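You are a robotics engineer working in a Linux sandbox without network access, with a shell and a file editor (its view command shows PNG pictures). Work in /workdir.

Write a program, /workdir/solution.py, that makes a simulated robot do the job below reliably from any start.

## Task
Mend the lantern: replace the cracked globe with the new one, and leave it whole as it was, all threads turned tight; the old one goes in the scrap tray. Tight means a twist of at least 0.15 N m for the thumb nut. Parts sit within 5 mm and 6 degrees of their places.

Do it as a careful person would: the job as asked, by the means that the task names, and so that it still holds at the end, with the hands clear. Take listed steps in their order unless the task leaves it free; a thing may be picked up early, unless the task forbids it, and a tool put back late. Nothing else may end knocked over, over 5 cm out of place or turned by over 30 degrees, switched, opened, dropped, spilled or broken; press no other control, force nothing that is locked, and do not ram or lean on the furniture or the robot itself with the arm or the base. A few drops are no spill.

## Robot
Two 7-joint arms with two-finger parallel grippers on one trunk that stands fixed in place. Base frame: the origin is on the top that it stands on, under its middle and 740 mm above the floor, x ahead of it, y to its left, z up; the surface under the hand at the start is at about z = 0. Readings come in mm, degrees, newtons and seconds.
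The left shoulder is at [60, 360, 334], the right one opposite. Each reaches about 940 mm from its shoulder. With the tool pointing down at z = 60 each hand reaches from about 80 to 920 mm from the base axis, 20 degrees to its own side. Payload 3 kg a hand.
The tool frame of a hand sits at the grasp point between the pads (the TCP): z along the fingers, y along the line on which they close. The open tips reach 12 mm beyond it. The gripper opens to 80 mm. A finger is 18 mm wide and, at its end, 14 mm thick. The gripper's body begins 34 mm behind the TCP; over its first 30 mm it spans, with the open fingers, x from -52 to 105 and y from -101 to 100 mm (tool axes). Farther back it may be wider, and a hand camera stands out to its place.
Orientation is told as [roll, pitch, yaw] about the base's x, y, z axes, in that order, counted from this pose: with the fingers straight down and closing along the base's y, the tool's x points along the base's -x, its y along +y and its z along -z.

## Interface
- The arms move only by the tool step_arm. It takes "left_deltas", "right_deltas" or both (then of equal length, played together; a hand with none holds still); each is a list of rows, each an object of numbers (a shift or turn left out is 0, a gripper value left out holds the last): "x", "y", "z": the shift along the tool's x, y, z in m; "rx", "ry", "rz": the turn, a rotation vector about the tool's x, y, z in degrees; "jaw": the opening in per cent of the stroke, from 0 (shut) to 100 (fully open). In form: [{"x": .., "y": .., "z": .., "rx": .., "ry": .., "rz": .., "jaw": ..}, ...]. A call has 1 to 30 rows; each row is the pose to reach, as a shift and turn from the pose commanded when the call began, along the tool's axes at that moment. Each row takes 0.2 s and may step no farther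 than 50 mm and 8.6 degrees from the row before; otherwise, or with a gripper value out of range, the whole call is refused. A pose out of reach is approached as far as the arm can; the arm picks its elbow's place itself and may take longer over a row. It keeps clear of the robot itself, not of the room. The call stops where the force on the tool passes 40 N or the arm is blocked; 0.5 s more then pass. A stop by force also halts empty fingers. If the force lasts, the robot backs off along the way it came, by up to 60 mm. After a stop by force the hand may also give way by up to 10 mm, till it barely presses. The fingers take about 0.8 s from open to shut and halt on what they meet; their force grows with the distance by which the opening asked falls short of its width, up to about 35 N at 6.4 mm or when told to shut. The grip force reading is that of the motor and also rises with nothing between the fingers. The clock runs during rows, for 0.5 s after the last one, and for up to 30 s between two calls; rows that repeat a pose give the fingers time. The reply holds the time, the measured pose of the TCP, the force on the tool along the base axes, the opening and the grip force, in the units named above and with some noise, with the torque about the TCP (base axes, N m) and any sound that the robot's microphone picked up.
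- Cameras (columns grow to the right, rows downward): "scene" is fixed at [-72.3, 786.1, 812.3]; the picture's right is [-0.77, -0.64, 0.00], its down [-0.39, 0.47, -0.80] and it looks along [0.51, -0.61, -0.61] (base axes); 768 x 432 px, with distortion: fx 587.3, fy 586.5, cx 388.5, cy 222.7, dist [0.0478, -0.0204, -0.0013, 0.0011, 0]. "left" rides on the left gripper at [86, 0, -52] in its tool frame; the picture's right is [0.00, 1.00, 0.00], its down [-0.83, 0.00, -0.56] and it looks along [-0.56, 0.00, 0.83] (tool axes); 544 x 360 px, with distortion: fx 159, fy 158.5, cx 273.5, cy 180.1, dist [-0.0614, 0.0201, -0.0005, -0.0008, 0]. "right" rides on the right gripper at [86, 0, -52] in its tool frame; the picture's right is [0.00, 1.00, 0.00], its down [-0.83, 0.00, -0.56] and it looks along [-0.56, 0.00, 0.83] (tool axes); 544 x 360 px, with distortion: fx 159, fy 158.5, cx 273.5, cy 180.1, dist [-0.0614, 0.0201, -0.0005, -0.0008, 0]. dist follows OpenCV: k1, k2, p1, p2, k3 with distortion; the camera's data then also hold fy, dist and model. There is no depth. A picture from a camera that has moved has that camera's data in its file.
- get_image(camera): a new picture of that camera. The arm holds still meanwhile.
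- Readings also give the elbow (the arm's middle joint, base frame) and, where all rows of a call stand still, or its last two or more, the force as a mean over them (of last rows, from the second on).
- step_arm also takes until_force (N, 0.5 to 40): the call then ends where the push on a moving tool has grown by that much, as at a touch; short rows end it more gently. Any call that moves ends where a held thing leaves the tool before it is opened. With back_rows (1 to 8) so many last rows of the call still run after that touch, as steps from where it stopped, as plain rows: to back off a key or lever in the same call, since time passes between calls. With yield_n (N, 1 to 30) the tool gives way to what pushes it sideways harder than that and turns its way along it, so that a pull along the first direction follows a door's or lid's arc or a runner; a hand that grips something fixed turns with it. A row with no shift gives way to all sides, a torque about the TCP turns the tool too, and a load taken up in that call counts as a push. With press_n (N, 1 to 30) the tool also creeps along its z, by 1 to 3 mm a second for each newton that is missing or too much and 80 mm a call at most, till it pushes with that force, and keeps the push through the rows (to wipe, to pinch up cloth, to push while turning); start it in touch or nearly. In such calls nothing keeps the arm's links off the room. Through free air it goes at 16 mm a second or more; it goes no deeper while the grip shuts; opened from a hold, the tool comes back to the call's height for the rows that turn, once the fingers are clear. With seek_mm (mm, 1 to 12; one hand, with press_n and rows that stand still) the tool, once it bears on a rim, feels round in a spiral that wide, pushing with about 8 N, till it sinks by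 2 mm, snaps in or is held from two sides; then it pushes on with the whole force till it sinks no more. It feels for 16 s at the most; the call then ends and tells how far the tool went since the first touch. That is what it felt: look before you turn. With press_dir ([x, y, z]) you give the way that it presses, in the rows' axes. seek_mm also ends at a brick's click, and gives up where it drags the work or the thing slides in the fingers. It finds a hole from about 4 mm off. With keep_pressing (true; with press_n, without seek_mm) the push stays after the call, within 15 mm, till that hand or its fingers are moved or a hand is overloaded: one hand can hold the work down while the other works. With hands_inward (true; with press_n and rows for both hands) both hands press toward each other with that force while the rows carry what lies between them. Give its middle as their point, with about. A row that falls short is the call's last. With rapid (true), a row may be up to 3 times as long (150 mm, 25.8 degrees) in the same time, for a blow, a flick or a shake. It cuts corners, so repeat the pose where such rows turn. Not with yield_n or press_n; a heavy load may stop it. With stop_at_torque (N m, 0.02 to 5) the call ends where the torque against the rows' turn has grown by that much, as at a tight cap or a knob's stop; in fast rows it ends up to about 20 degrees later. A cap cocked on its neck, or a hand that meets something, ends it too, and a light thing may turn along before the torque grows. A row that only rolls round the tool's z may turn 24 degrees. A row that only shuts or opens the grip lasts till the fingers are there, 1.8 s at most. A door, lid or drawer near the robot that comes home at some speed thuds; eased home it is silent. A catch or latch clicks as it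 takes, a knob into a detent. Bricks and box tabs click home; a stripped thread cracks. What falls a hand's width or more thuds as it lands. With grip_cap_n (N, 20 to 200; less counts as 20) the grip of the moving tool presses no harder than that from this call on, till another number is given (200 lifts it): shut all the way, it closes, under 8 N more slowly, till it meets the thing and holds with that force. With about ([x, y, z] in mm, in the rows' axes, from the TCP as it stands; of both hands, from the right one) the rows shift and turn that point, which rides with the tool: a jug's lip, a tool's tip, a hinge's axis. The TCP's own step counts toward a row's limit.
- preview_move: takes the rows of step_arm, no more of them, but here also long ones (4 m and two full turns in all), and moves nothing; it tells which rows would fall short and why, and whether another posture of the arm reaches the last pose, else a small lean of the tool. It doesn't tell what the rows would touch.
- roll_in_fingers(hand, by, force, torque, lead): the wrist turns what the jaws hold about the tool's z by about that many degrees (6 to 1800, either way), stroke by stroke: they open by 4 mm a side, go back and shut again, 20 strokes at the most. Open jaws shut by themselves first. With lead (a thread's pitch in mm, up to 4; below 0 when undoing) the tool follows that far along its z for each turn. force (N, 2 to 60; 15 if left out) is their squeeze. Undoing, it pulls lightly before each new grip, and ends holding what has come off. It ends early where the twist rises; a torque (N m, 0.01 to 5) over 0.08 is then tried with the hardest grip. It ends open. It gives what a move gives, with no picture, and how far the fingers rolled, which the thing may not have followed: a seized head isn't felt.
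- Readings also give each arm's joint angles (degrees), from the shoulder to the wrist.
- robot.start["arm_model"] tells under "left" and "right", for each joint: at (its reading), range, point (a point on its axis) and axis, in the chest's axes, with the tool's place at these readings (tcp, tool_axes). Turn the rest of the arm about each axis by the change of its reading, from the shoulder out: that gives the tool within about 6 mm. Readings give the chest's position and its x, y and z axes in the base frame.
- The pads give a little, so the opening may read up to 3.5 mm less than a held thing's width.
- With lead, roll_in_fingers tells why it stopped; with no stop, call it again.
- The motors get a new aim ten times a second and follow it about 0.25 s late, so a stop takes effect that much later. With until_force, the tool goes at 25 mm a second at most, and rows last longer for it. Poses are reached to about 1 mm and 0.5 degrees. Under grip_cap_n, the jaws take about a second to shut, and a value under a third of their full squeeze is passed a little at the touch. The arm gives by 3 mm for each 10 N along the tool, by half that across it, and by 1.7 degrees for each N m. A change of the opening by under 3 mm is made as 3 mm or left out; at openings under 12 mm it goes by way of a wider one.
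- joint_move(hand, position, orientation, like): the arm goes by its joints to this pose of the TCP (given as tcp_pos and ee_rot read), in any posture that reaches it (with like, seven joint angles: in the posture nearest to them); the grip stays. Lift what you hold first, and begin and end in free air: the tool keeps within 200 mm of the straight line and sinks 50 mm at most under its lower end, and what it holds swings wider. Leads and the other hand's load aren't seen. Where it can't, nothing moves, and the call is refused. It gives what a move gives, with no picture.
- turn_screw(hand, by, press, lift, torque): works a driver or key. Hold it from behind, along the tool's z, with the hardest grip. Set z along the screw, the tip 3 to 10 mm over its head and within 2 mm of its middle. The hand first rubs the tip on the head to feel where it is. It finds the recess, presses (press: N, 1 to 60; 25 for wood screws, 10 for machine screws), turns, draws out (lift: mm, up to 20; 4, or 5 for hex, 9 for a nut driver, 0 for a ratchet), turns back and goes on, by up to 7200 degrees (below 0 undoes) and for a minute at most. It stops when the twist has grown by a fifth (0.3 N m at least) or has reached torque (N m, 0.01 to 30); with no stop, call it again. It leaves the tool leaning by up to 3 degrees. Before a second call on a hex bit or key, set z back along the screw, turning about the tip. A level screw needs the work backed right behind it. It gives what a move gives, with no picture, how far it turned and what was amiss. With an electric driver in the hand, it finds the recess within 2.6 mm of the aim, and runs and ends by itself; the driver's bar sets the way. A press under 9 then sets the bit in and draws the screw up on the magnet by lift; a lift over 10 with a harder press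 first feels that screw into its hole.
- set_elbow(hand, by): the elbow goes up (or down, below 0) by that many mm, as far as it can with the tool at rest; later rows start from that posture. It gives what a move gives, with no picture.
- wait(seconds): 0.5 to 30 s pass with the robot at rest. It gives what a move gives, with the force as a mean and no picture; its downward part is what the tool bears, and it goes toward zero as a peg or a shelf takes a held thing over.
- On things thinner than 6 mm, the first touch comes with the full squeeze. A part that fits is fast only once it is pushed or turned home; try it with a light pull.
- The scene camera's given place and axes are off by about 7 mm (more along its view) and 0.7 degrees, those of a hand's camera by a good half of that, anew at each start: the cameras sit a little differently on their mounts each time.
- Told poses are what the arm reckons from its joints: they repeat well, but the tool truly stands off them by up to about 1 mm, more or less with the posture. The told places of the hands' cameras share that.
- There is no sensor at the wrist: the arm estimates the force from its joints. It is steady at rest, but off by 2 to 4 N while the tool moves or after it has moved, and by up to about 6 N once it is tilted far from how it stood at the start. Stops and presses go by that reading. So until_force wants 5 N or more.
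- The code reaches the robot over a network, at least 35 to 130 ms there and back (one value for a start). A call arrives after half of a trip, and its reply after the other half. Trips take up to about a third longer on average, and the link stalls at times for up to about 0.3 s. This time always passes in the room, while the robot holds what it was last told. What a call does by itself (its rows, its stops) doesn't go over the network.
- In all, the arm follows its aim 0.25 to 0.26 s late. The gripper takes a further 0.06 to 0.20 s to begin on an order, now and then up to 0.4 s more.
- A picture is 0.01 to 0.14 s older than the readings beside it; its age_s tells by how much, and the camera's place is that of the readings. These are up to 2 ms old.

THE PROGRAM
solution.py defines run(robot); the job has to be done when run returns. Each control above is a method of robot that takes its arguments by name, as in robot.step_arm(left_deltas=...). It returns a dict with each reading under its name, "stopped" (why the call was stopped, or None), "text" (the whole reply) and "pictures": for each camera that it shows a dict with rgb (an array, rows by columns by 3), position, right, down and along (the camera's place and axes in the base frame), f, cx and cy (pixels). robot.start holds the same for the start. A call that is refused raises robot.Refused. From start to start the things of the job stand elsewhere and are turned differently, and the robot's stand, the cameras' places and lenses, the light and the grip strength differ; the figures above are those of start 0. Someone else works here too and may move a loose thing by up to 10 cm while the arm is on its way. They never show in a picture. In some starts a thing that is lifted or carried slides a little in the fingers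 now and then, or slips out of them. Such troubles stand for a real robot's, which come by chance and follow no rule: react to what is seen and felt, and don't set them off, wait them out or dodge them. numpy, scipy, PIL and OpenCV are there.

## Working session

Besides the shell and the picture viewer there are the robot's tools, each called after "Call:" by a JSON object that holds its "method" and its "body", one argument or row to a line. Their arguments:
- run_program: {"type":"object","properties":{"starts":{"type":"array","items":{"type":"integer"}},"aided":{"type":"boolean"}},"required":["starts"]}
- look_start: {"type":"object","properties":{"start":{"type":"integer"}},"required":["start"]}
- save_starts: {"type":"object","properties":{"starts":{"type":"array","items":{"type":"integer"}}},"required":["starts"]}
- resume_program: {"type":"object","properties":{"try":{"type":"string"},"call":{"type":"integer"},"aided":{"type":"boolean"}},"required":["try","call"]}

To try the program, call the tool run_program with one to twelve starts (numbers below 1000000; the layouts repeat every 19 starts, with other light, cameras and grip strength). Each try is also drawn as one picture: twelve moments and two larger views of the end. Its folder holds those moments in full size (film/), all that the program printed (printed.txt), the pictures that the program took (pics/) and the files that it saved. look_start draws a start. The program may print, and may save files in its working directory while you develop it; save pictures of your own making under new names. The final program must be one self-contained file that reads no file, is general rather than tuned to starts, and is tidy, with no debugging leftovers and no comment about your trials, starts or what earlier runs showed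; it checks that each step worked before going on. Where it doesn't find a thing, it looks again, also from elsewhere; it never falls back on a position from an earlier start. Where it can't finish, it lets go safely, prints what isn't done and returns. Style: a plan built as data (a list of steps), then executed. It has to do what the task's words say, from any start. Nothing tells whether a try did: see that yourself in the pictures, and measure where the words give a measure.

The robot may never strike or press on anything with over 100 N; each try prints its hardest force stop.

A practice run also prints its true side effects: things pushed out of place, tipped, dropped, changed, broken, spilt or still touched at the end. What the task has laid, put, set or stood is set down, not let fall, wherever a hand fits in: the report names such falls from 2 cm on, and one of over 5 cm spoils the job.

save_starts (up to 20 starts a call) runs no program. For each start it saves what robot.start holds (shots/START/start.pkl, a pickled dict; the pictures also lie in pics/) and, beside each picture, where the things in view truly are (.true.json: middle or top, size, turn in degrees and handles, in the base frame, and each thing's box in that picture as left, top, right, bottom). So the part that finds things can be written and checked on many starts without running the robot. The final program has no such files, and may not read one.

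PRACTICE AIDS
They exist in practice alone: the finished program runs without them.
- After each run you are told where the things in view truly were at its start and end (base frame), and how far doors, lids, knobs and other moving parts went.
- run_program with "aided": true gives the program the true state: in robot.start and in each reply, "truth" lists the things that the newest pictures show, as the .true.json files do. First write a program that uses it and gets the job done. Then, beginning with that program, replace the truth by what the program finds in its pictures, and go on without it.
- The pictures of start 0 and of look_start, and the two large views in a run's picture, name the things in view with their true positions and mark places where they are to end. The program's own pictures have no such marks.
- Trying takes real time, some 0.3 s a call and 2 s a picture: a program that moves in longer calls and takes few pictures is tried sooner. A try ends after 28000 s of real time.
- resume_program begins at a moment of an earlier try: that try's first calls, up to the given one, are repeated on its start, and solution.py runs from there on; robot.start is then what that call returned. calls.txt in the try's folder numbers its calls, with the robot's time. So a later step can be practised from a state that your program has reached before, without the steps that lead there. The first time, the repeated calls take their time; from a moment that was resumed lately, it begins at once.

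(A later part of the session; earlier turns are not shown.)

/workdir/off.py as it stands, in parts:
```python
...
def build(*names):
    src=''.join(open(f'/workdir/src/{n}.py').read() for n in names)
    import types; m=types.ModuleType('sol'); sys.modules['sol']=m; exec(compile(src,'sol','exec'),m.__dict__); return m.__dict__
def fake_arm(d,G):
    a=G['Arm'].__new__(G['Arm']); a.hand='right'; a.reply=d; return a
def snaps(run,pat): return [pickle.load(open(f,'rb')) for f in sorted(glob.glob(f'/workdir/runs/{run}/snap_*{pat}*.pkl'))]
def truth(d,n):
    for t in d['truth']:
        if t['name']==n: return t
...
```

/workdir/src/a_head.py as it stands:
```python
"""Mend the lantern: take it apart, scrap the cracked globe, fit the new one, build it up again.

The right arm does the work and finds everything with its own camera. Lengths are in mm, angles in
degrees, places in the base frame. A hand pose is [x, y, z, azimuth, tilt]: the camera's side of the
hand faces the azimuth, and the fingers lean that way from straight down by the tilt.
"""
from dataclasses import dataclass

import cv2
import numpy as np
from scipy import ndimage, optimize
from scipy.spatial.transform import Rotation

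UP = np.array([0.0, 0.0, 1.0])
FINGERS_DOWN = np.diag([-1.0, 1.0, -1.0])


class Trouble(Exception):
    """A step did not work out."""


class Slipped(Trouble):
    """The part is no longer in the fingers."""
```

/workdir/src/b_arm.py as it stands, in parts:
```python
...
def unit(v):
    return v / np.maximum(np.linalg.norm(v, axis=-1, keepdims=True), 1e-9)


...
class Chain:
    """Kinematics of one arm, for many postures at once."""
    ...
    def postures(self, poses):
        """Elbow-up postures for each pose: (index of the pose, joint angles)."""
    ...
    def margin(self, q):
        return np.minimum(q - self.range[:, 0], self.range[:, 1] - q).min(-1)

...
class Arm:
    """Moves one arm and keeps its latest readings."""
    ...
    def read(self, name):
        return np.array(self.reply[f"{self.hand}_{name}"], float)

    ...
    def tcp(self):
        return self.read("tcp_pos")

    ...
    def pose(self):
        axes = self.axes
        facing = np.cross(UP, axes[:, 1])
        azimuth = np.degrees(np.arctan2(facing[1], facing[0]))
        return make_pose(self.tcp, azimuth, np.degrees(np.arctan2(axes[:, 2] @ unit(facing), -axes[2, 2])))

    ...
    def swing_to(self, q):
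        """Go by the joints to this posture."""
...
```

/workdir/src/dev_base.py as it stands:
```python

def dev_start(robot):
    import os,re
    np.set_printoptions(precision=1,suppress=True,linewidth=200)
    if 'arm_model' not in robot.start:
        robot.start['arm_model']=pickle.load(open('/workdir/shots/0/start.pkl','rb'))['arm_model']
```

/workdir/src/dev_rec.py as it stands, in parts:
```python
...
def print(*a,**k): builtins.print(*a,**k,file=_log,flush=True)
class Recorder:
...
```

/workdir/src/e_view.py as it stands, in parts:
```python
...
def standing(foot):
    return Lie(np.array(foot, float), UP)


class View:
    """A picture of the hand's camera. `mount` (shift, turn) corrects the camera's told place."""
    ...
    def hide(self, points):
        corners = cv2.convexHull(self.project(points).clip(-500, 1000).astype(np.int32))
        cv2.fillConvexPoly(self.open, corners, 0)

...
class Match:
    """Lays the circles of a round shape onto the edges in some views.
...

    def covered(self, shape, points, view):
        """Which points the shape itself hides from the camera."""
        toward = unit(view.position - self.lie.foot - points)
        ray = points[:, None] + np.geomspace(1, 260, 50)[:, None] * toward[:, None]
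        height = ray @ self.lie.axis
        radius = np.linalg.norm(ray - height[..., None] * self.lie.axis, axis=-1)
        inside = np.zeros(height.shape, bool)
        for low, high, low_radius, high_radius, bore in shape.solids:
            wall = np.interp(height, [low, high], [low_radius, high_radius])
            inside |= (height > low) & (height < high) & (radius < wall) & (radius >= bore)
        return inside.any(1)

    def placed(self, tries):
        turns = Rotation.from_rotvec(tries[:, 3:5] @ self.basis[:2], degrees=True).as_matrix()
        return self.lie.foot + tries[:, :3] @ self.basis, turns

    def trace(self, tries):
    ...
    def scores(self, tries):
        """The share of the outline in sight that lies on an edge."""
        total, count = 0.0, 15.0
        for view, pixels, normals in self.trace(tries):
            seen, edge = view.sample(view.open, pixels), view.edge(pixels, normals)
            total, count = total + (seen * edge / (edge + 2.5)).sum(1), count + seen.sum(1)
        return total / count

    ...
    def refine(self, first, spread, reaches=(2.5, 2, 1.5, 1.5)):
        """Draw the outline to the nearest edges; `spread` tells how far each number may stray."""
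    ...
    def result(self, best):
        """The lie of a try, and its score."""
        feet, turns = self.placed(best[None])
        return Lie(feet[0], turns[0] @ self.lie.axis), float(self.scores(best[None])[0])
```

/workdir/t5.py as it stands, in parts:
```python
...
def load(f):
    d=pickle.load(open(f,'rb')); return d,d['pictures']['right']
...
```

View /workdir/tmp/m.png

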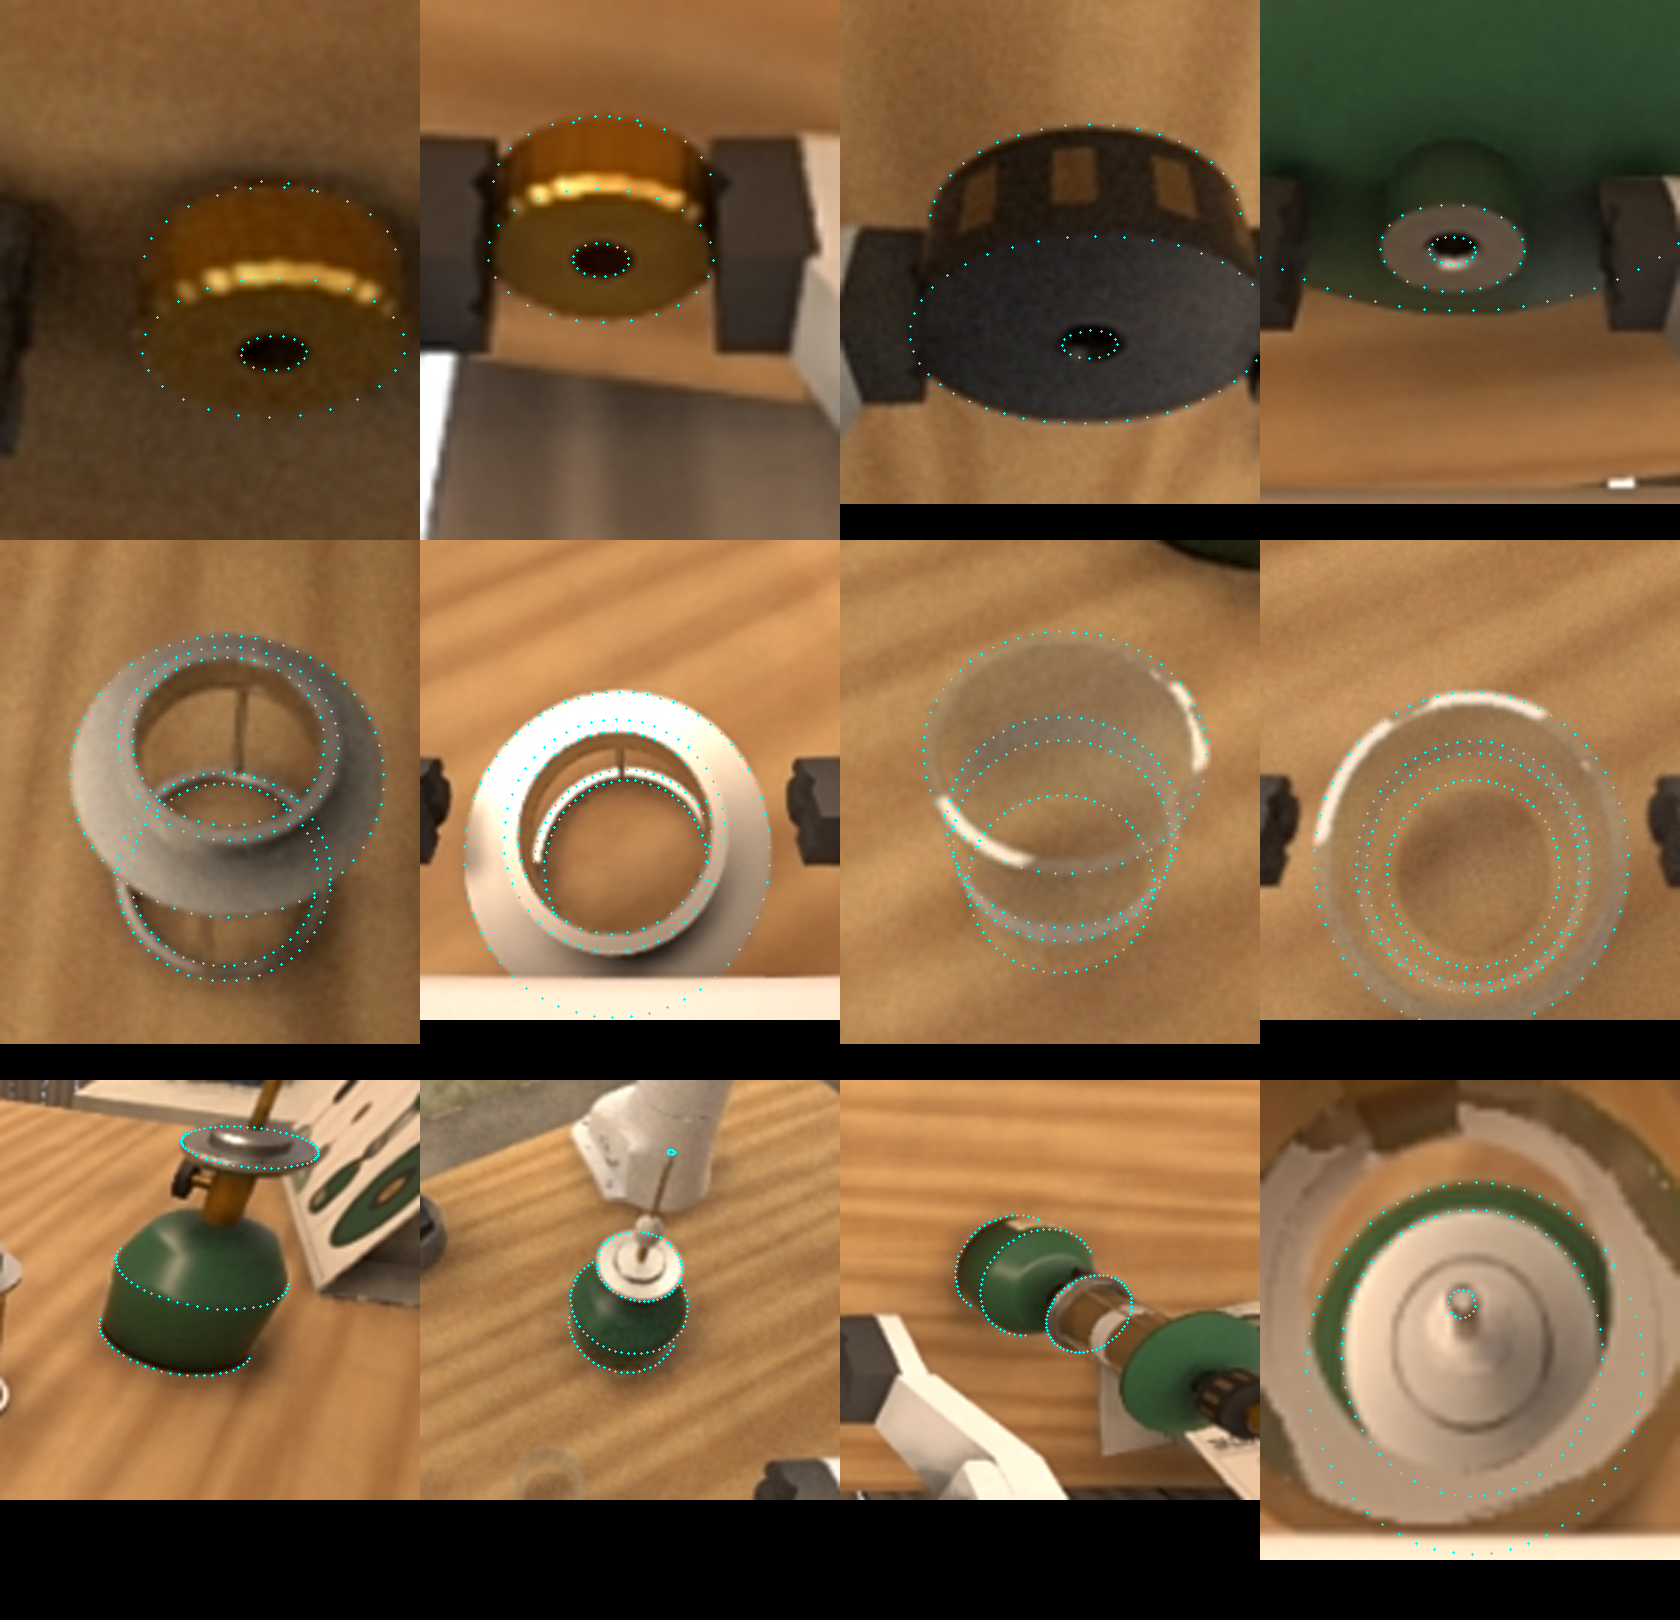

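```bash
cd /workdir; python3 - <<'E'
s=open('src/e_view.py').read()
old=s[s.index('    def covered(self'):s.index('    def placed(self')]
new='''    def covered(self, shape, points, view):
        """Which points the shape itself hides from the camera."""
        toward = unit(view.position - self.lie.foot - points)
        rise = toward @ self.lie.axis + 1e-9
        hidden = np.zeros(len(points), bool)
        for low, high, low_radius, high_radius, bore in shape.solids:
            crossings = (np.linspace(low + 0.3, high - 0.3, 8) - (points @ self.lie.axis)[:, None]) / rise[:, None]
            way = np.hstack([crossings, np.tile(np.geomspace(2, 80, 10), (len(points), 1))]).clip(0)
            ray = points[:, None] + way[..., None] * toward[:, None]
            height = ray @ self.lie.axis
            radius = np.linalg.norm(ray - height[..., None] * self.lie.axis, axis=-1)
            wall = np.interp(height, [low, high], [low_radius, high_radius]) - 0.1
            hidden |= ((height > low + 0.1) & (height < high - 0.1) & (radius < wall) & (radius > bore + 0.1)).any(1)
        return hidden

'''
open('src/e_view.py','w').write(s.replace(old,new))
E
cat > t9.py <<'E'
from off import *
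G=build('a_head','b_arm','c_parts','e_view'); G['HAND_ROW']=296; globals().update({k:v for k,v in G.items() if not k.startswith('__')})
mounts=pickle.load(open('tmp/mounts.pkl','rb'))
S={'thumb nut':NS(circles=[(3,14),(11.5,14),(12.5,5)],solids=[(5,13,12.5,12.5,0),(0,5,7,7,0)]),
'vent cap':NS(circles=[(3.5,17),(23,17),(23,0)],solids=[(0,17,23,23,0)]),
'lantern shade':NS(circles=[(54,2),(11,24),(3.5,24)],solids=[(2,12,54,11,0),(12,24,11,11,0)]),
'globe guard':NS(circles=[(21,98),(24,98),(36.5,86),(36.5,3),(32,3)],solids=[(84,98,24,24,21),(82,86,36.5,36.5,21)]),
'new globe':NS(circles=[(29,82),(26.5,82),(29,35),(29,47),(26.5,0)],solids=[]),
'gas lantern base':NS(circles=[(41.5,117),(25,122),(64,49),(64,0)],solids=[(0,49,64,64,0),(49,80,64,45,0),(112,117,41.5,41.5,0)])}
P={'thumb nut':['left-thumb','near-thumb','at-thumb','lift-thumb','low-thumb'],'vent cap':['left-vent','near-vent','at-vent','lift-vent','over-vent'],'lantern shade':['left-lant','near-lant','at-lant','lift-lant','over-lant'],
'globe guard':['left-globe','near-globe','at-globe','lift-globe','over-globe'],'new globe':['near-new','at-new','lift-new','over-new','hover-new','calib'],'gas lantern base':['hover-new','near-new','left-cracked','lift-cracked','over-new','low-cracked','over-cracked']}
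for n,sh in S.items():
    items=[]
    for s in (101,106,107,110):
        for pat in P[n]:
            for d in snaps(f'010_start{s}',pat):
                T=truth(d,n)
                if T is None: continue
                v=View(d['pictures']['right'],fake_arm(d,G),mounts[s]); c=np.array([*T['centre'][:2],T['centre'][2]-T['size'][2]/2])
                if c[2]<1.5: c[2]=0
                items.append((v,c,d['tag']))
    for it in range(2):
        lies=[]
        for v,c,tag in items:
            m=Match([v],sh,standing(c)); x=m.refine(np.zeros(11),[1.5,1.5,0.3]+([1,1] if tag[:4] in('lift','over','low ') and 'base' not in n else [])); lies.append(m.result(x))
        new=[]
        for r,h in sh.circles:
            g=np.arange(-2,2.1,.25); tot=np.zeros((len(g),len(g)))
            for (v,c,tag),(lie,sc) in zip(items,lies):
                for i,dr in enumerate(g):
                    m=Match([v],NS(circles=[(r,h)],solids=sh.solids),lie) if i==0 else m
                    if i==0: o=m.outlines[0].copy()
                    if o.shape[1]==0: break
                    ax=(o@lie.axis)[...,None]*lie.axis; m.outlines[0]=ax+(o-ax)*(r+dr)/r
                    t=np.zeros((len(g),11)); t[:,2]=g*(1 if r<60 else 3); tot[i]+=m.scores(t)
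            i,j=np.unravel_index(tot.argmax(),tot.shape); new.append((float(r+g[i]),float(h+g[j]*(1 if r<60 else 3)),round(float(tot.max()/len(items)),2)))
        print(n,len(items),new); break
    e=np.array([l.foot-c for (v,c,t),(l,sc) in zip(items,lies)]); print('   err sd',e.std(0),'mean',e.mean(0),'score',np.percentile([s for l,s in lies],[0,10,50]))
E
time python3 t9.py
```

```text
thumb nut 32 [(3.0, 14.0, 0.43), (11.0, 14.0, 0.4), (11.0, 3.25, 0.31)]
   err sd [0.82 0.59 0.05] mean [0.02 0.07 0.  ] score [0.5  0.51 0.56]
vent cap 48 [(3.5, 15.75, 0.29), (23.0, 16.75, 0.53), (22.75, 0.25, 0.42)]
   err sd [0.86 0.81 0.06] mean [-0.18  0.15 -0.05] score [0.46 0.48 0.54]
lantern shade 48 [(54.0, 2.25, 0.62), (10.75, 24.0, 0.41), (3.5, 22.75, 0.36)]
   err sd [0.89 0.77 0.08] mean [-0.29 -0.03  0.  ] score [0.47 0.53 0.64]
globe guard 48 [(21.0, 97.0, 0.62), (22.0, 96.25, 0.59), (36.25, 87.0, 0.61), (38.5, 1.0, 0.43), (32.5, 3.5, 0.45)]
   err sd [0.95 0.75 0.06] mean [-0.31  0.17  0.03] score [0.55 0.57 0.66]
new globe 36 [(29.25, 81.5, 0.39), (28.5, 82.5, 0.37), (29.25, 33.0, 0.41), (29.0, 48.5, 0.4), (26.5, -2.0, 0.35)]
   err sd [1.06 0.72 0.04] mean [-0.   -0.28 -0.02] score [0.   0.34 0.48]
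gas lantern base 36 [(41.25, 116.75, 0.41), (26.25, 123.0, 0.3), (63.25, 48.25, 0.42), (63.25, -0.75, 0.31)]
   err sd [1.   0.73 0.08] mean [-0.22  0.42  0.04] score [0.   0.44 0.56]
real	0m8.597s
user	0m8.450s
sys	0m0.332s
```

```bash
cd /workdir; cat > src/c_parts.py <<'E'
# ---------------------------------------------------------------- the lantern's parts

ROD_TOP = 258.5
SIDE_TILT = 65.0   # the rod would meet the palm of a hand that took the guard or a globe from above


@dataclass(frozen=True)
class Shape:
    """A round body. Circles: (radius, height) of its edges. Solids: (low, high, their radii, bore)."""
    circles: tuple
    solids: tuple = ()

    @property
    def radius(self):
        return max(radius for radius, _ in self.circles)

    @property
    def height(self):
        return max(height for _, height in self.circles)

    def with_on_top(self, other, seat):
        return Shape(self.circles + tuple((radius, height + seat) for radius, height in other.circles),
                     self.solids + tuple((low + seat, high + seat, *rest) for low, high, *rest in other.solids))


@dataclass(frozen=True)
class Part:
    name: str
    shape: Shape
    colour: str
    seat: float           # height of its foot on the lantern
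    grip: float           # height of the TCP over its foot
    waist: float          # height over its foot at which the pads bear
    width: float          # opening of the fingers on it
    opening: float        # opening to come and go with
    tilt: float = 0.0
    period: float = 0.0   # it goes back turned as it was, give or take this angle (0: any turn will do)
    two_way: bool = False  # both ends are alike


BASE = Shape(((41.3, 117), (26, 122.5), (63.5, 48.5), (63.5, 0)),
             ((0, 48.5, 63.5, 63.5, 0), (48.5, 80, 63.5, 40, 0), (112, 117, 41.3, 41.3, 0)))
GLASS = Shape(((29.2, 82), (29.2, 48), (29.2, 34), (29.2, 0)))

NUT = Part("thumb nut",
           Shape(((3, 14), (11.5, 14), (12.5, 5), (7, 0), (3, 0)), ((5, 13.5, 12.5, 12.5, 0), (0, 5, 7, 7, 0))),
           "brass", 248.2, 14.5, 9.5, 23.7, 46.0)
CAP = Part("vent cap", Shape(((3.5, 16), (23, 17), (23, 0), (3.5, 1)), ((0, 17, 23, 23, 5),)),
           "grey", 231.5, 14.5, 8.5, 44.6, 70.0, period=360.0, two_way=True)
SHADE = Part("lantern shade",
             Shape(((54, 2.2), (10.8, 24), (3.5, 23)), ((2, 12, 54, 11, 5), (12, 24, 10.8, 10.8, 5))),
             "green", 208.0, 25.5, 18.0, 21.2, 48.0, period=360.0)
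GUARD = Part("globe guard",
             Shape(((21, 97.5), (36.4, 86.5), (36.5, 3), (32.5, 3)),
                   ((84, 97.5, 24, 24, 21), (82, 86.5, 36.4, 36.4, 21))),
             "grey", 118.0, 101.5, 93.0, 47.5, 80.0, SIDE_TILT, period=90.0)
OLD_GLOBE = Part("cracked globe", GLASS, "grey", 118.0, 73.0, 70.0, 57.0, 80.0, SIDE_TILT, two_way=True)
NEW_GLOBE = Part("new globe", GLASS, "grey", 118.0, 73.0, 70.0, 57.0, 80.0, SIDE_TILT, two_way=True)


E
cat > t10.py <<'E'
from off import *
G=build('a_head','b_arm','c_parts','e_view'); G['HAND_ROW']=296; globals().update({k:v for k,v in G.items() if not k.startswith('__')})
PARTS={p.name:p for p in (NUT,CAP,SHADE,GUARD,OLD_GLOBE,NEW_GLOBE)}
def stack(d,c):
    sh=BASE
    for t in d['truth']:
        p=PARTS.get(t['name'])
        if p and np.hypot(*(np.array(t['centre'][:2])-c[:2]))<5 and abs(t['centre'][2]-t['size'][2]/2-p.seat)<2.5 and not (p.name in d['tag'] and d['tag'].split()[0] in ('lift','over')): sh=sh.with_on_top(p.shape,p.seat)
    return sh
for s in (101,106,107,110):
    A=snaps(f'010_start{s}','')
    ds=A[:6]; c=np.array([*truth(ds[3],'thumb nut')['centre'][:2],0.])
    views=[View(d['pictures']['right'],fake_arm(d,G),np.zeros(6)) for d in ds]
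    m=Match(views,stack(ds[3],c),standing(c)); x=m.refine(np.zeros(11),[5,5,0,0,0,4,4,4,.5,.5,.5],(8,6,4,3,2,1.5,1.5)); mount=x[5:]; c=c+x[:3]
    print(s,x[:2],mount,m.result(x)[1]); out=[]
    for d in A[3:]:
        a=fake_arm(d,G)
        if np.hypot(*(a.tcp-c)[:2])>80 or d['tag'].split()[0] not in('near','left','calib','down','over'): continue
        v=View(d['pictures']['right'],a,mount); k=d['tag'].split()[0]
        if k=='down':
            p=PARTS[d['tag'][5:]]; m=Match([v],p.shape,standing(c+UP*(a.tcp[2]-p.grip))); x=m.refine(np.zeros(11),[2,2,2,2,2]); 
            out.append(f"{d['tag'][:12]:12s} az{a.pose[3]:5.0f} {x[:5]} {m.result(x)[1]:.2f}")
        else:
            if k=='over':
                p=PARTS[d['tag'][5:]]
                if not p.tilt:
                    ang=np.linspace(0,6.3,24)[:,None]; v.hide(np.vstack([a.tcp+UP*(h-p.grip)+(r+2)*np.hstack([np.cos(ang),np.sin(ang),0*ang]) for r,h in p.shape.circles]))
            m=Match([v],stack(d,c),standing(c)); x=m.refine(np.zeros(11),[2,2]); out.append(f"{d['tag'][:12]:12s} az{a.pose[3]:5.0f} {x[:2]} {m.result(x)[1]:.2f}")
    if s in (101,106):
        h=(len(out)+1)//2
        for a,b in zip(out[:h],out[h:]+['']): print(f'  {a:62s} {b}')
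E
time python3 t10.py
```

```text
101 [-1.06 -0.41] [ 0.88 -0.57 -4.13 -0.25 -0.09 -0.04] 0.6038738507735282
  calib        az  150 [-0.02 -0.01] 0.63                        over globe g az  120 [-0.95 -0.1 ] 0.57
  calib        az -120 [0.08 0.1 ] 0.61                          down globe g az  120 [0.22 0.84 0.1  0.68 0.81] 0.68
  calib        az  -30 [-0.02 -0.06] 0.65                        left globe g az  120 [ 0.94 -0.12] 0.54
  near thumb n az  -75 [-0.05 -0.09] 0.66                        over lantern az  -90 [ 0.37 -0.19] 0.51
  near vent ca az  -30 [ 0.09 -0.14] 0.62                        down lantern az  -90 [ 0.09  0.61  1.1   0.78 -0.46] 0.51
  near lantern az  -90 [-0.01 -0.38] 0.69                        left lantern az  -90 [ 0.14 -0.13] 0.68
  near globe g az  120 [ 0.16 -0.25] 0.51                        over vent ca az  -15 [0.12 0.03] 0.62
  near cracked az  150 [ 0.29 -0.09] 0.56                        down vent ca az  -15 [-0.04  0.27 -0.44  0.32 -0.15] 0.42
  over new glo az  135 [-0.4  -0.11] 0.65                        left vent ca az  -15 [0.42 0.22] 0.60
  down new glo az  135 [ 1.   -0.22 -0.18 -0.06  0.06] 0.44      over thumb n az  -60 [0.27 0.25] 0.55
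  left new glo az  135 [0.36 0.07] 0.56                          down thumb n az  -60 [-0.43  0.14  0.32 -0.2   0.13] 0.57
106 [0.1  1.23] [ 4.55  2.8  -8.93  0.22 -0.2   0.02] 0.6352700026786021
  calib        az  150 [ 0.06 -0.03] 0.68                        over globe g az  120 [-0.07 -1.31] 0.54
  calib        az -120 [-0.04  0.02] 0.66                        down globe g az  120 [-0.36  0.49  1.38  0.62  0.91] 0.63
  calib        az  -30 [0.04 0.04] 0.70                          left globe g az  120 [ 0.72 -0.35] 0.55
  near thumb n az  -75 [ 0.03 -0.01] 0.71                        over lantern az  165 [-0.22 -0.43] 0.62
  near vent ca az  -45 [-0.02  0.15] 0.67                        down lantern az  165 [-0.84  0.36 -0.04 -0.29 -0.47] 0.56
  near lantern az  165 [-0.27 -0.28] 0.62                        left lantern az  165 [-0.6  0.1] 0.64
  near globe g az  120 [ 0.33 -0.68] 0.53                        over vent ca az  -45 [-0.51  0.18] 0.66
  near cracked az  120 [-0.12 -0.25] 0.52                        down vent ca az  -45 [-0.93  0.92 -0.09  0.35  0.28] 0.49
  over new glo az  -15 [-0.55  0.18] 0.55                        left vent ca az  -45 [-0.68  0.19] 0.66
  down new glo az  -15 [-0.53  0.19  0.44  0.1   0.07] 0.56      over thumb n az  -75 [-0.32  0.  ] 0.64
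  left new glo az  -15 [-0.69 -0.06] 0.55                        down thumb n az  -75 [-0.03  0.11  0.35 -0.23  0.  ] 0.61
107 [ 1.5  -0.26] [ 4.89 -2.77  0.59 -0.15 -0.23  0.25] 0.6270842656177977
110 [-0.51 -0.78] [-4.11 -1.01  5.16 -0.26  0.18 -0.1 ] 0.6263203666957323
real	0m2.529s
user	0m2.544s
sys	0m0.163s
```

```bash
cd /workdir; cat > t11.py <<'E'
from off import *
G=build('a_head','b_arm'); globals().update({k:v for k,v in G.items() if not k.startswith('__')})
st=pickle.load(open('shots/0/start.pkl','rb')); ch=Chain(st,'right'); print(ch.range.T)
for P in ([350,-60,480,180,25],[330,-270,430,190,25],[620,-330,430,260,25],[610,0,430,110,25],[600,-10,430,100,25],[320,150,430,170,25]):
    i,q=ch.postures(np.array([P],float)); k=np.argsort(-ch.margin(q)+abs(q[:,2])*.3)[:2]; print(P,[(q[j].round().tolist(),round(ch.margin(q[j]))) for j in k])
E
python3 t11.py
cat > src/x_survey.py <<'E'
def run(robot):
    dev_start(robot)
    r=Recorder(robot); arm=Arm(r,'right'); left=Arm(r,'left')
    left.swing_to(np.array([42,0,-95,105,0,75,0.]))
    for P in ([350,-60,480,180,25],[330,-270,430,190,25],[620,-330,430,260,25],[600,-10,430,100,25],[320,150,430,170,25]):
        i,q=arm.chain.postures(np.array([P],float)); q=q[(arm.chain.margin(q).clip(0,30)-abs(q[:,2])*.3).argmax()]
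        arm.swing_to(q); r.tag='survey'; r.get_image(camera='right'); print(arm.reply['clock'],arm.pose,arm.joints,q)
E
cd src; cat a_head.py b_arm.py c_parts.py dev_rec.py dev_base.py x_survey.py > ../solution.py
```

```text
[[-164.  -99. -164.    6. -164.  -33. -209.]
 [ 164.   99.  164.  174.  164.  179.  119.]]
[350, -60, 480, 180, 25] [([40.0, -13.0, -2.0, 110.0, 15.0, 103.0, 39.0], 64), ([47.0, -13.0, -8.0, 110.0, 14.0, 102.0, 40.0], 64)]
[330, -270, 430, 190, 25] [([18.0, -33.0, -1.0, 133.0, 2.0, 104.0, 7.0], 41), ([-28.0, -41.0, 33.0, 132.0, 15.0, 108.0, -15.0], 42)]
[620, -330, 430, 260, 25] [([14.0, 5.0, -3.0, 99.0, -23.0, 86.0, -65.0], 75), ([43.0, 5.0, -33.0, 99.0, -21.0, 85.0, -67.0], 75)]
[610, 0, 430, 110, 25] [([31.0, 15.0, -5.0, 87.0, 27.0, 77.0, 90.0], 29), ([63.0, 20.0, -45.0, 86.0, 40.0, 82.0, 83.0], 36)]
[600, -10, 430, 100, 25] [([31.0, 10.0, -5.0, 95.0, 27.0, 70.0, 98.0], 21), ([70.0, 15.0, -49.0, 94.0, 37.0, 74.0, 92.0], 27)]
[320, 150, 430, 170, 25] [([57.0, 8.0, -2.0, 94.0, 23.0, 89.0, 62.0], 57), ([72.0, 8.0, -18.0, 94.0, 25.0, 90.0, 61.0], 58)]
```

Call:
{"method": "run_program", "body": {
  "starts": [0,1,2,3,4,5,6,7,8,9],
  "aided": true
}}

```text
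start 0: the program ran to its end; ended at 16 s after 11 calls; force stops 0; side effects: none; picture: runs/013_start0/film.png
truly, at the start (base frame, mm): gas lantern base middle [409.0, 201.0, 129.0], turned -41.0 degrees; new globe middle [306.0, 54.0, 41.0], turned 50.0 degrees; globe guard middle [409.0, 201.0, 167.0], turned -41.0 degrees; lantern shade middle [409.0, 201.0, 220.0], turned -41.0 degrees; vent cap middle [409.0, 201.0, 240.0], turned -41.0 degrees; thumb nut middle [409.0, 201.0, 255.0], turned -41.0 degrees; cracked globe middle [409.0, 201.0, 159.0], turned -41.0 degrees; scrap top [384.0, -145.0, 4.0], turned -70.0 degrees; leaflet middle [638.0, 404.0, 133.0], turned -96.0 degrees
truly, at the end (base frame, mm): gas lantern base middle [409.0, 201.0, 129.0], turned -41.0 degrees; new globe middle [306.0, 54.0, 41.0], turned 50.0 degrees; globe guard middle [409.0, 201.0, 167.0], turned -41.0 degrees; lantern shade middle [409.0, 201.0, 220.0], turned -41.0 degrees; vent cap middle [409.0, 201.0, 240.0], turned -41.0 degrees; thumb nut middle [409.0, 201.0, 255.0], turned -41.0 degrees; cracked globe middle [409.0, 201.0, 159.0], turned -41.0 degrees; scrap top [384.0, -145.0, 4.0], turned -70.0 degrees

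start 1: the program ran to its end; ended at 17 s after 11 calls; force stops 0; side effects: none; picture: runs/013_start1/film.png
truly, at the start (base frame, mm): gas lantern base middle [367.0, 207.0, 129.0], turned -105.0 degrees; new globe middle [338.0, 56.0, 41.0], turned -70.0 degrees; globe guard middle [367.0, 207.0, 167.0], turned -105.0 degrees; lantern shade middle [367.0, 207.0, 220.0], turned -105.0 degrees; vent cap middle [367.0, 207.0, 240.0], turned -105.0 degrees; thumb nut middle [367.0, 207.0, 255.0], turned -105.0 degrees; cracked globe middle [367.0, 207.0, 159.0], turned -105.0 degrees; scrap top [332.0, -159.0, 4.0], turned -93.0 degrees; leaflet middle [590.0, 479.0, 133.0], turned -80.0 degrees
truly, at the end (base frame, mm): gas lantern base middle [367.0, 207.0, 129.0], turned -105.0 degrees; new globe middle [338.0, 56.0, 41.0], turned -70.0 degrees; globe guard middle [367.0, 207.0, 167.0], turned -105.0 degrees; lantern shade middle [367.0, 207.0, 220.0], turned -105.0 degrees; vent cap middle [367.0, 207.0, 240.0], turned -105.0 degrees; thumb nut middle [367.0, 207.0, 255.0], turned -105.0 degrees; cracked globe middle [367.0, 207.0, 159.0], turned -105.0 degrees; scrap top [332.0, -159.0, 4.0], turned -93.0 degrees

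start 2: the program ran to its end; ended at 15 s after 11 calls; force stops 0; side effects: none; picture: runs/013_start2/film.png
truly, at the start (base frame, mm): gas lantern base middle [295.0, 213.0, 129.0], turned -104.0 degrees; new globe middle [428.0, 65.0, 41.0], turned 44.0 degrees; globe guard middle [295.0, 213.0, 167.0], turned -104.0 degrees; lantern shade middle [295.0, 213.0, 220.0], turned -104.0 degrees; vent cap middle [295.0, 213.0, 240.0], turned -104.0 degrees; thumb nut middle [295.0, 213.0, 255.0], turned -104.0 degrees; cracked globe middle [295.0, 213.0, 159.0], turned -104.0 degrees; scrap top [220.0, -78.0, 4.0], turned -102.0 degrees; leaflet middle [569.0, 435.0, 133.0], turned -104.0 degrees
truly, at the end (base frame, mm): gas lantern base middle [295.0, 213.0, 129.0], turned -104.0 degrees; new globe middle [428.0, 65.0, 41.0], turned 44.0 degrees; globe guard middle [295.0, 213.0, 167.0], turned -104.0 degrees; lantern shade middle [295.0, 213.0, 220.0], turned -104.0 degrees; vent cap middle [295.0, 213.0, 240.0], turned -104.0 degrees; thumb nut middle [295.0, 213.0, 255.0], turned -104.0 degrees; cracked globe middle [295.0, 213.0, 159.0], turned -104.0 degrees; scrap top [220.0, -78.0, 4.0], turned -102.0 degrees

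start 3: the program ran to its end; ended at 16 s after 11 calls; force stops 0; side effects: none; picture: runs/013_start3/film.png
truly, at the start (base frame, mm): gas lantern base middle [372.0, 127.0, 129.0], turned -133.0 degrees; new globe middle [416.0, -21.0, 41.0], turned 158.0 degrees; globe guard middle [372.0, 127.0, 167.0], turned -133.0 degrees; lantern shade middle [372.0, 127.0, 220.0], turned -133.0 degrees; vent cap middle [372.0, 127.0, 240.0], turned -133.0 degrees; thumb nut middle [372.0, 127.0, 255.0], turned -133.0 degrees; cracked globe middle [372.0, 127.0, 159.0], turned -133.0 degrees; scrap top [433.0, -263.0, 4.0], turned -92.0 degrees; leaflet middle [645.0, 388.0, 133.0], turned -97.0 degrees; scrap tray middle [433.0, -263.0, 15.0], turned -92.0 degrees
truly, at the end (base frame, mm): gas lantern base middle [372.0, 127.0, 129.0], turned -133.0 degrees; new globe middle [416.0, -21.0, 41.0], turned 158.0 degrees; globe guard middle [372.0, 127.0, 167.0], turned -133.0 degrees; lantern shade middle [372.0, 127.0, 220.0], turned -133.0 degrees; vent cap middle [372.0, 127.0, 240.0], turned -133.0 degrees; thumb nut middle [372.0, 127.0, 255.0], turned -133.0 degrees; cracked globe middle [372.0, 127.0, 159.0], turned -133.0 degrees; scrap top [433.0, -263.0, 4.0], turned -92.0 degrees

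start 4: the program ran to its end; ended at 17 s after 11 calls; force stops 0; side effects: none; picture: runs/013_start4/film.png
truly, at the start (base frame, mm): gas lantern base middle [410.0, 89.0, 129.0], turned -98.0 degrees; new globe middle [320.0, -60.0, 41.0], turned 0.0 degrees; globe guard middle [410.0, 89.0, 167.0], turned -98.0 degrees; lantern shade middle [410.0, 89.0, 220.0], turned -98.0 degrees; vent cap middle [410.0, 89.0, 240.0], turned -98.0 degrees; thumb nut middle [410.0, 89.0, 255.0], turned -98.0 degrees; cracked globe middle [410.0, 89.0, 159.0], turned -98.0 degrees; scrap top [513.0, -257.0, 4.0], turned -123.0 degrees
truly, at the end (base frame, mm): gas lantern base middle [410.0, 89.0, 129.0], turned -98.0 degrees; new globe middle [320.0, -60.0, 41.0], turned 0.0 degrees; globe guard middle [410.0, 89.0, 167.0], turned -98.0 degrees; lantern shade middle [410.0, 89.0, 220.0], turned -98.0 degrees; vent cap middle [410.0, 89.0, 240.0], turned -98.0 degrees; thumb nut middle [410.0, 89.0, 255.0], turned -98.0 degrees; cracked globe middle [410.0, 89.0, 159.0], turned -98.0 degrees; scrap top [513.0, -257.0, 4.0], turned -123.0 degrees

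start 5: the program ran to its end; ended at 16 s after 11 calls; force stops 0; side effects: none; picture: runs/013_start5/film.png
truly, at the start (base frame, mm): gas lantern base middle [373.0, 105.0, 129.0], turned -114.0 degrees; new globe middle [526.0, -30.0, 41.0], turned -21.0 degrees; globe guard middle [373.0, 105.0, 167.0], turned -114.0 degrees; lantern shade middle [373.0, 105.0, 220.0], turned -114.0 degrees; vent cap middle [373.0, 105.0, 240.0], turned -114.0 degrees; thumb nut middle [373.0, 105.0, 255.0], turned -114.0 degrees; cracked globe middle [373.0, 105.0, 159.0], turned -114.0 degrees; scrap top [404.0, -252.0, 4.0], turned -119.0 degrees; leaflet middle [627.0, 330.0, 133.0], turned -99.0 degrees
truly, at the end (base frame, mm): gas lantern base middle [373.0, 105.0, 129.0], turned -114.0 degrees; new globe middle [526.0, -30.0, 41.0], turned -21.0 degrees; globe guard middle [373.0, 105.0, 167.0], turned -114.0 degrees; lantern shade middle [373.0, 105.0, 220.0], turned -114.0 degrees; vent cap middle [373.0, 105.0, 240.0], turned -114.0 degrees; thumb nut middle [373.0, 105.0, 255.0], turned -114.0 degrees; cracked globe middle [373.0, 105.0, 159.0], turned -114.0 degrees; scrap top [404.0, -252.0, 4.0], turned -119.0 degrees

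start 6: the program ran to its end; ended at 16 s after 11 calls; force stops 0; side effects: none; picture: runs/013_start6/film.png
truly, at the start (base frame, mm): gas lantern base middle [381.0, 106.0, 129.0], turned -109.0 degrees; new globe middle [271.0, -54.0, 41.0], turned 30.0 degrees; globe guard middle [381.0, 106.0, 167.0], turned -109.0 degrees; lantern shade middle [381.0, 106.0, 220.0], turned -109.0 degrees; vent cap middle [381.0, 106.0, 240.0], turned -109.0 degrees; thumb nut middle [381.0, 106.0, 255.0], turned -109.0 degrees; cracked globe middle [381.0, 106.0, 159.0], turned -109.0 degrees; scrap top [375.0, -220.0, 4.0], turned -119.0 degrees; leaflet middle [606.0, 392.0, 133.0], turned -93.0 degrees
truly, at the end (base frame, mm): gas lantern base middle [381.0, 106.0, 129.0], turned -109.0 degrees; new globe middle [271.0, -54.0, 41.0], turned 30.0 degrees; globe guard middle [381.0, 106.0, 167.0], turned -109.0 degrees; lantern shade middle [381.0, 106.0, 220.0], turned -109.0 degrees; vent cap middle [381.0, 106.0, 240.0], turned -109.0 degrees; thumb nut middle [381.0, 106.0, 255.0], turned -109.0 degrees; cracked globe middle [381.0, 106.0, 159.0], turned -109.0 degrees; scrap top [375.0, -220.0, 4.0], turned -119.0 degrees

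start 7: the program ran to its end; ended at 16 s after 11 calls; force stops 0; side effects: none; picture: runs/013_start7/film.png
truly, at the start (base frame, mm): gas lantern base middle [339.0, 178.0, 129.0], turned -66.0 degrees; new globe middle [259.0, -35.0, 41.0], turned 108.0 degrees; globe guard middle [339.0, 178.0, 167.0], turned -66.0 degrees; lantern shade middle [339.0, 178.0, 220.0], turned -66.0 degrees; vent cap middle [339.0, 178.0, 240.0], turned -66.0 degrees; thumb nut middle [339.0, 178.0, 255.0], turned -66.0 degrees; cracked globe middle [339.0, 178.0, 159.0], turned -66.0 degrees; scrap top [462.0, -148.0, 4.0], turned -91.0 degrees; leaflet middle [571.0, 314.0, 133.0], turned -86.0 degrees
truly, at the end (base frame, mm): gas lantern base middle [339.0, 178.0, 129.0], turned -66.0 degrees; new globe middle [259.0, -35.0, 41.0], turned 108.0 degrees; globe guard middle [339.0, 178.0, 167.0], turned -66.0 degrees; lantern shade middle [339.0, 178.0, 220.0], turned -66.0 degrees; vent cap middle [339.0, 178.0, 240.0], turned -66.0 degrees; thumb nut middle [339.0, 178.0, 255.0], turned -66.0 degrees; cracked globe middle [339.0, 178.0, 159.0], turned -66.0 degrees; scrap top [462.0, -148.0, 4.0], turned -91.0 degrees

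start 8: the program ran to its end; ended at 16 s after 11 calls; force stops 0; side effects: none; picture: runs/013_start8/film.png
truly, at the start (base frame, mm): gas lantern base middle [390.0, 220.0, 129.0], turned -164.0 degrees; new globe middle [175.0, 23.0, 41.0], turned -155.0 degrees; globe guard middle [390.0, 220.0, 167.0], turned -164.0 degrees; lantern shade middle [390.0, 220.0, 220.0], turned -164.0 degrees; vent cap middle [390.0, 220.0, 240.0], turned -164.0 degrees; thumb nut middle [390.0, 220.0, 255.0], turned -164.0 degrees; cracked globe middle [390.0, 220.0, 159.0], turned -164.0 degrees; scrap top [426.0, -240.0, 4.0], turned -119.0 degrees; leaflet middle [595.0, 507.0, 133.0], turned -89.0 degrees
truly, at the end (base frame, mm): gas lantern base middle [390.0, 220.0, 129.0], turned -164.0 degrees; new globe middle [175.0, 23.0, 41.0], turned -155.0 degrees; globe guard middle [390.0, 220.0, 167.0], turned -164.0 degrees; lantern shade middle [390.0, 220.0, 220.0], turned -164.0 degrees; vent cap middle [390.0, 220.0, 240.0], turned -164.0 degrees; thumb nut middle [390.0, 220.0, 255.0], turned -164.0 degrees; cracked globe middle [390.0, 220.0, 159.0], turned -164.0 degrees; scrap top [426.0, -240.0, 4.0], turned -119.0 degrees

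start 9: the program ran to its end; ended at 17 s after 11 calls; force stops 0; side effects: none; picture: runs/013_start9/film.png
truly, at the start (base frame, mm): gas lantern base middle [291.0, 123.0, 129.0], turned -63.0 degrees; new globe middle [442.0, 82.0, 41.0], turned 101.0 degrees; globe guard middle [291.0, 123.0, 167.0], turned -63.0 degrees; lantern shade middle [291.0, 123.0, 220.0], turned -63.0 degrees; vent cap middle [291.0, 123.0, 240.0], turned -63.0 degrees; thumb nut middle [291.0, 123.0, 255.0], turned -63.0 degrees; cracked globe middle [291.0, 123.0, 159.0], turned -63.0 degrees; scrap top [262.0, -172.0, 4.0], turned -108.0 degrees; leaflet middle [634.0, 377.0, 133.0], turned -96.0 degrees
truly, at the end (base frame, mm): gas lantern base middle [291.0, 123.0, 129.0], turned -63.0 degrees; new globe middle [442.0, 82.0, 41.0], turned 101.0 degrees; globe guard middle [291.0, 123.0, 167.0], turned -63.0 degrees; lantern shade middle [291.0, 123.0, 220.0], turned -63.0 degrees; vent cap middle [291.0, 123.0, 240.0], turned -63.0 degrees; thumb nut middle [291.0, 123.0, 255.0], turned -63.0 degrees; cracked globe middle [291.0, 123.0, 159.0], turned -63.0 degrees; scrap top [262.0, -172.0, 4.0], turned -108.0 degrees
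```

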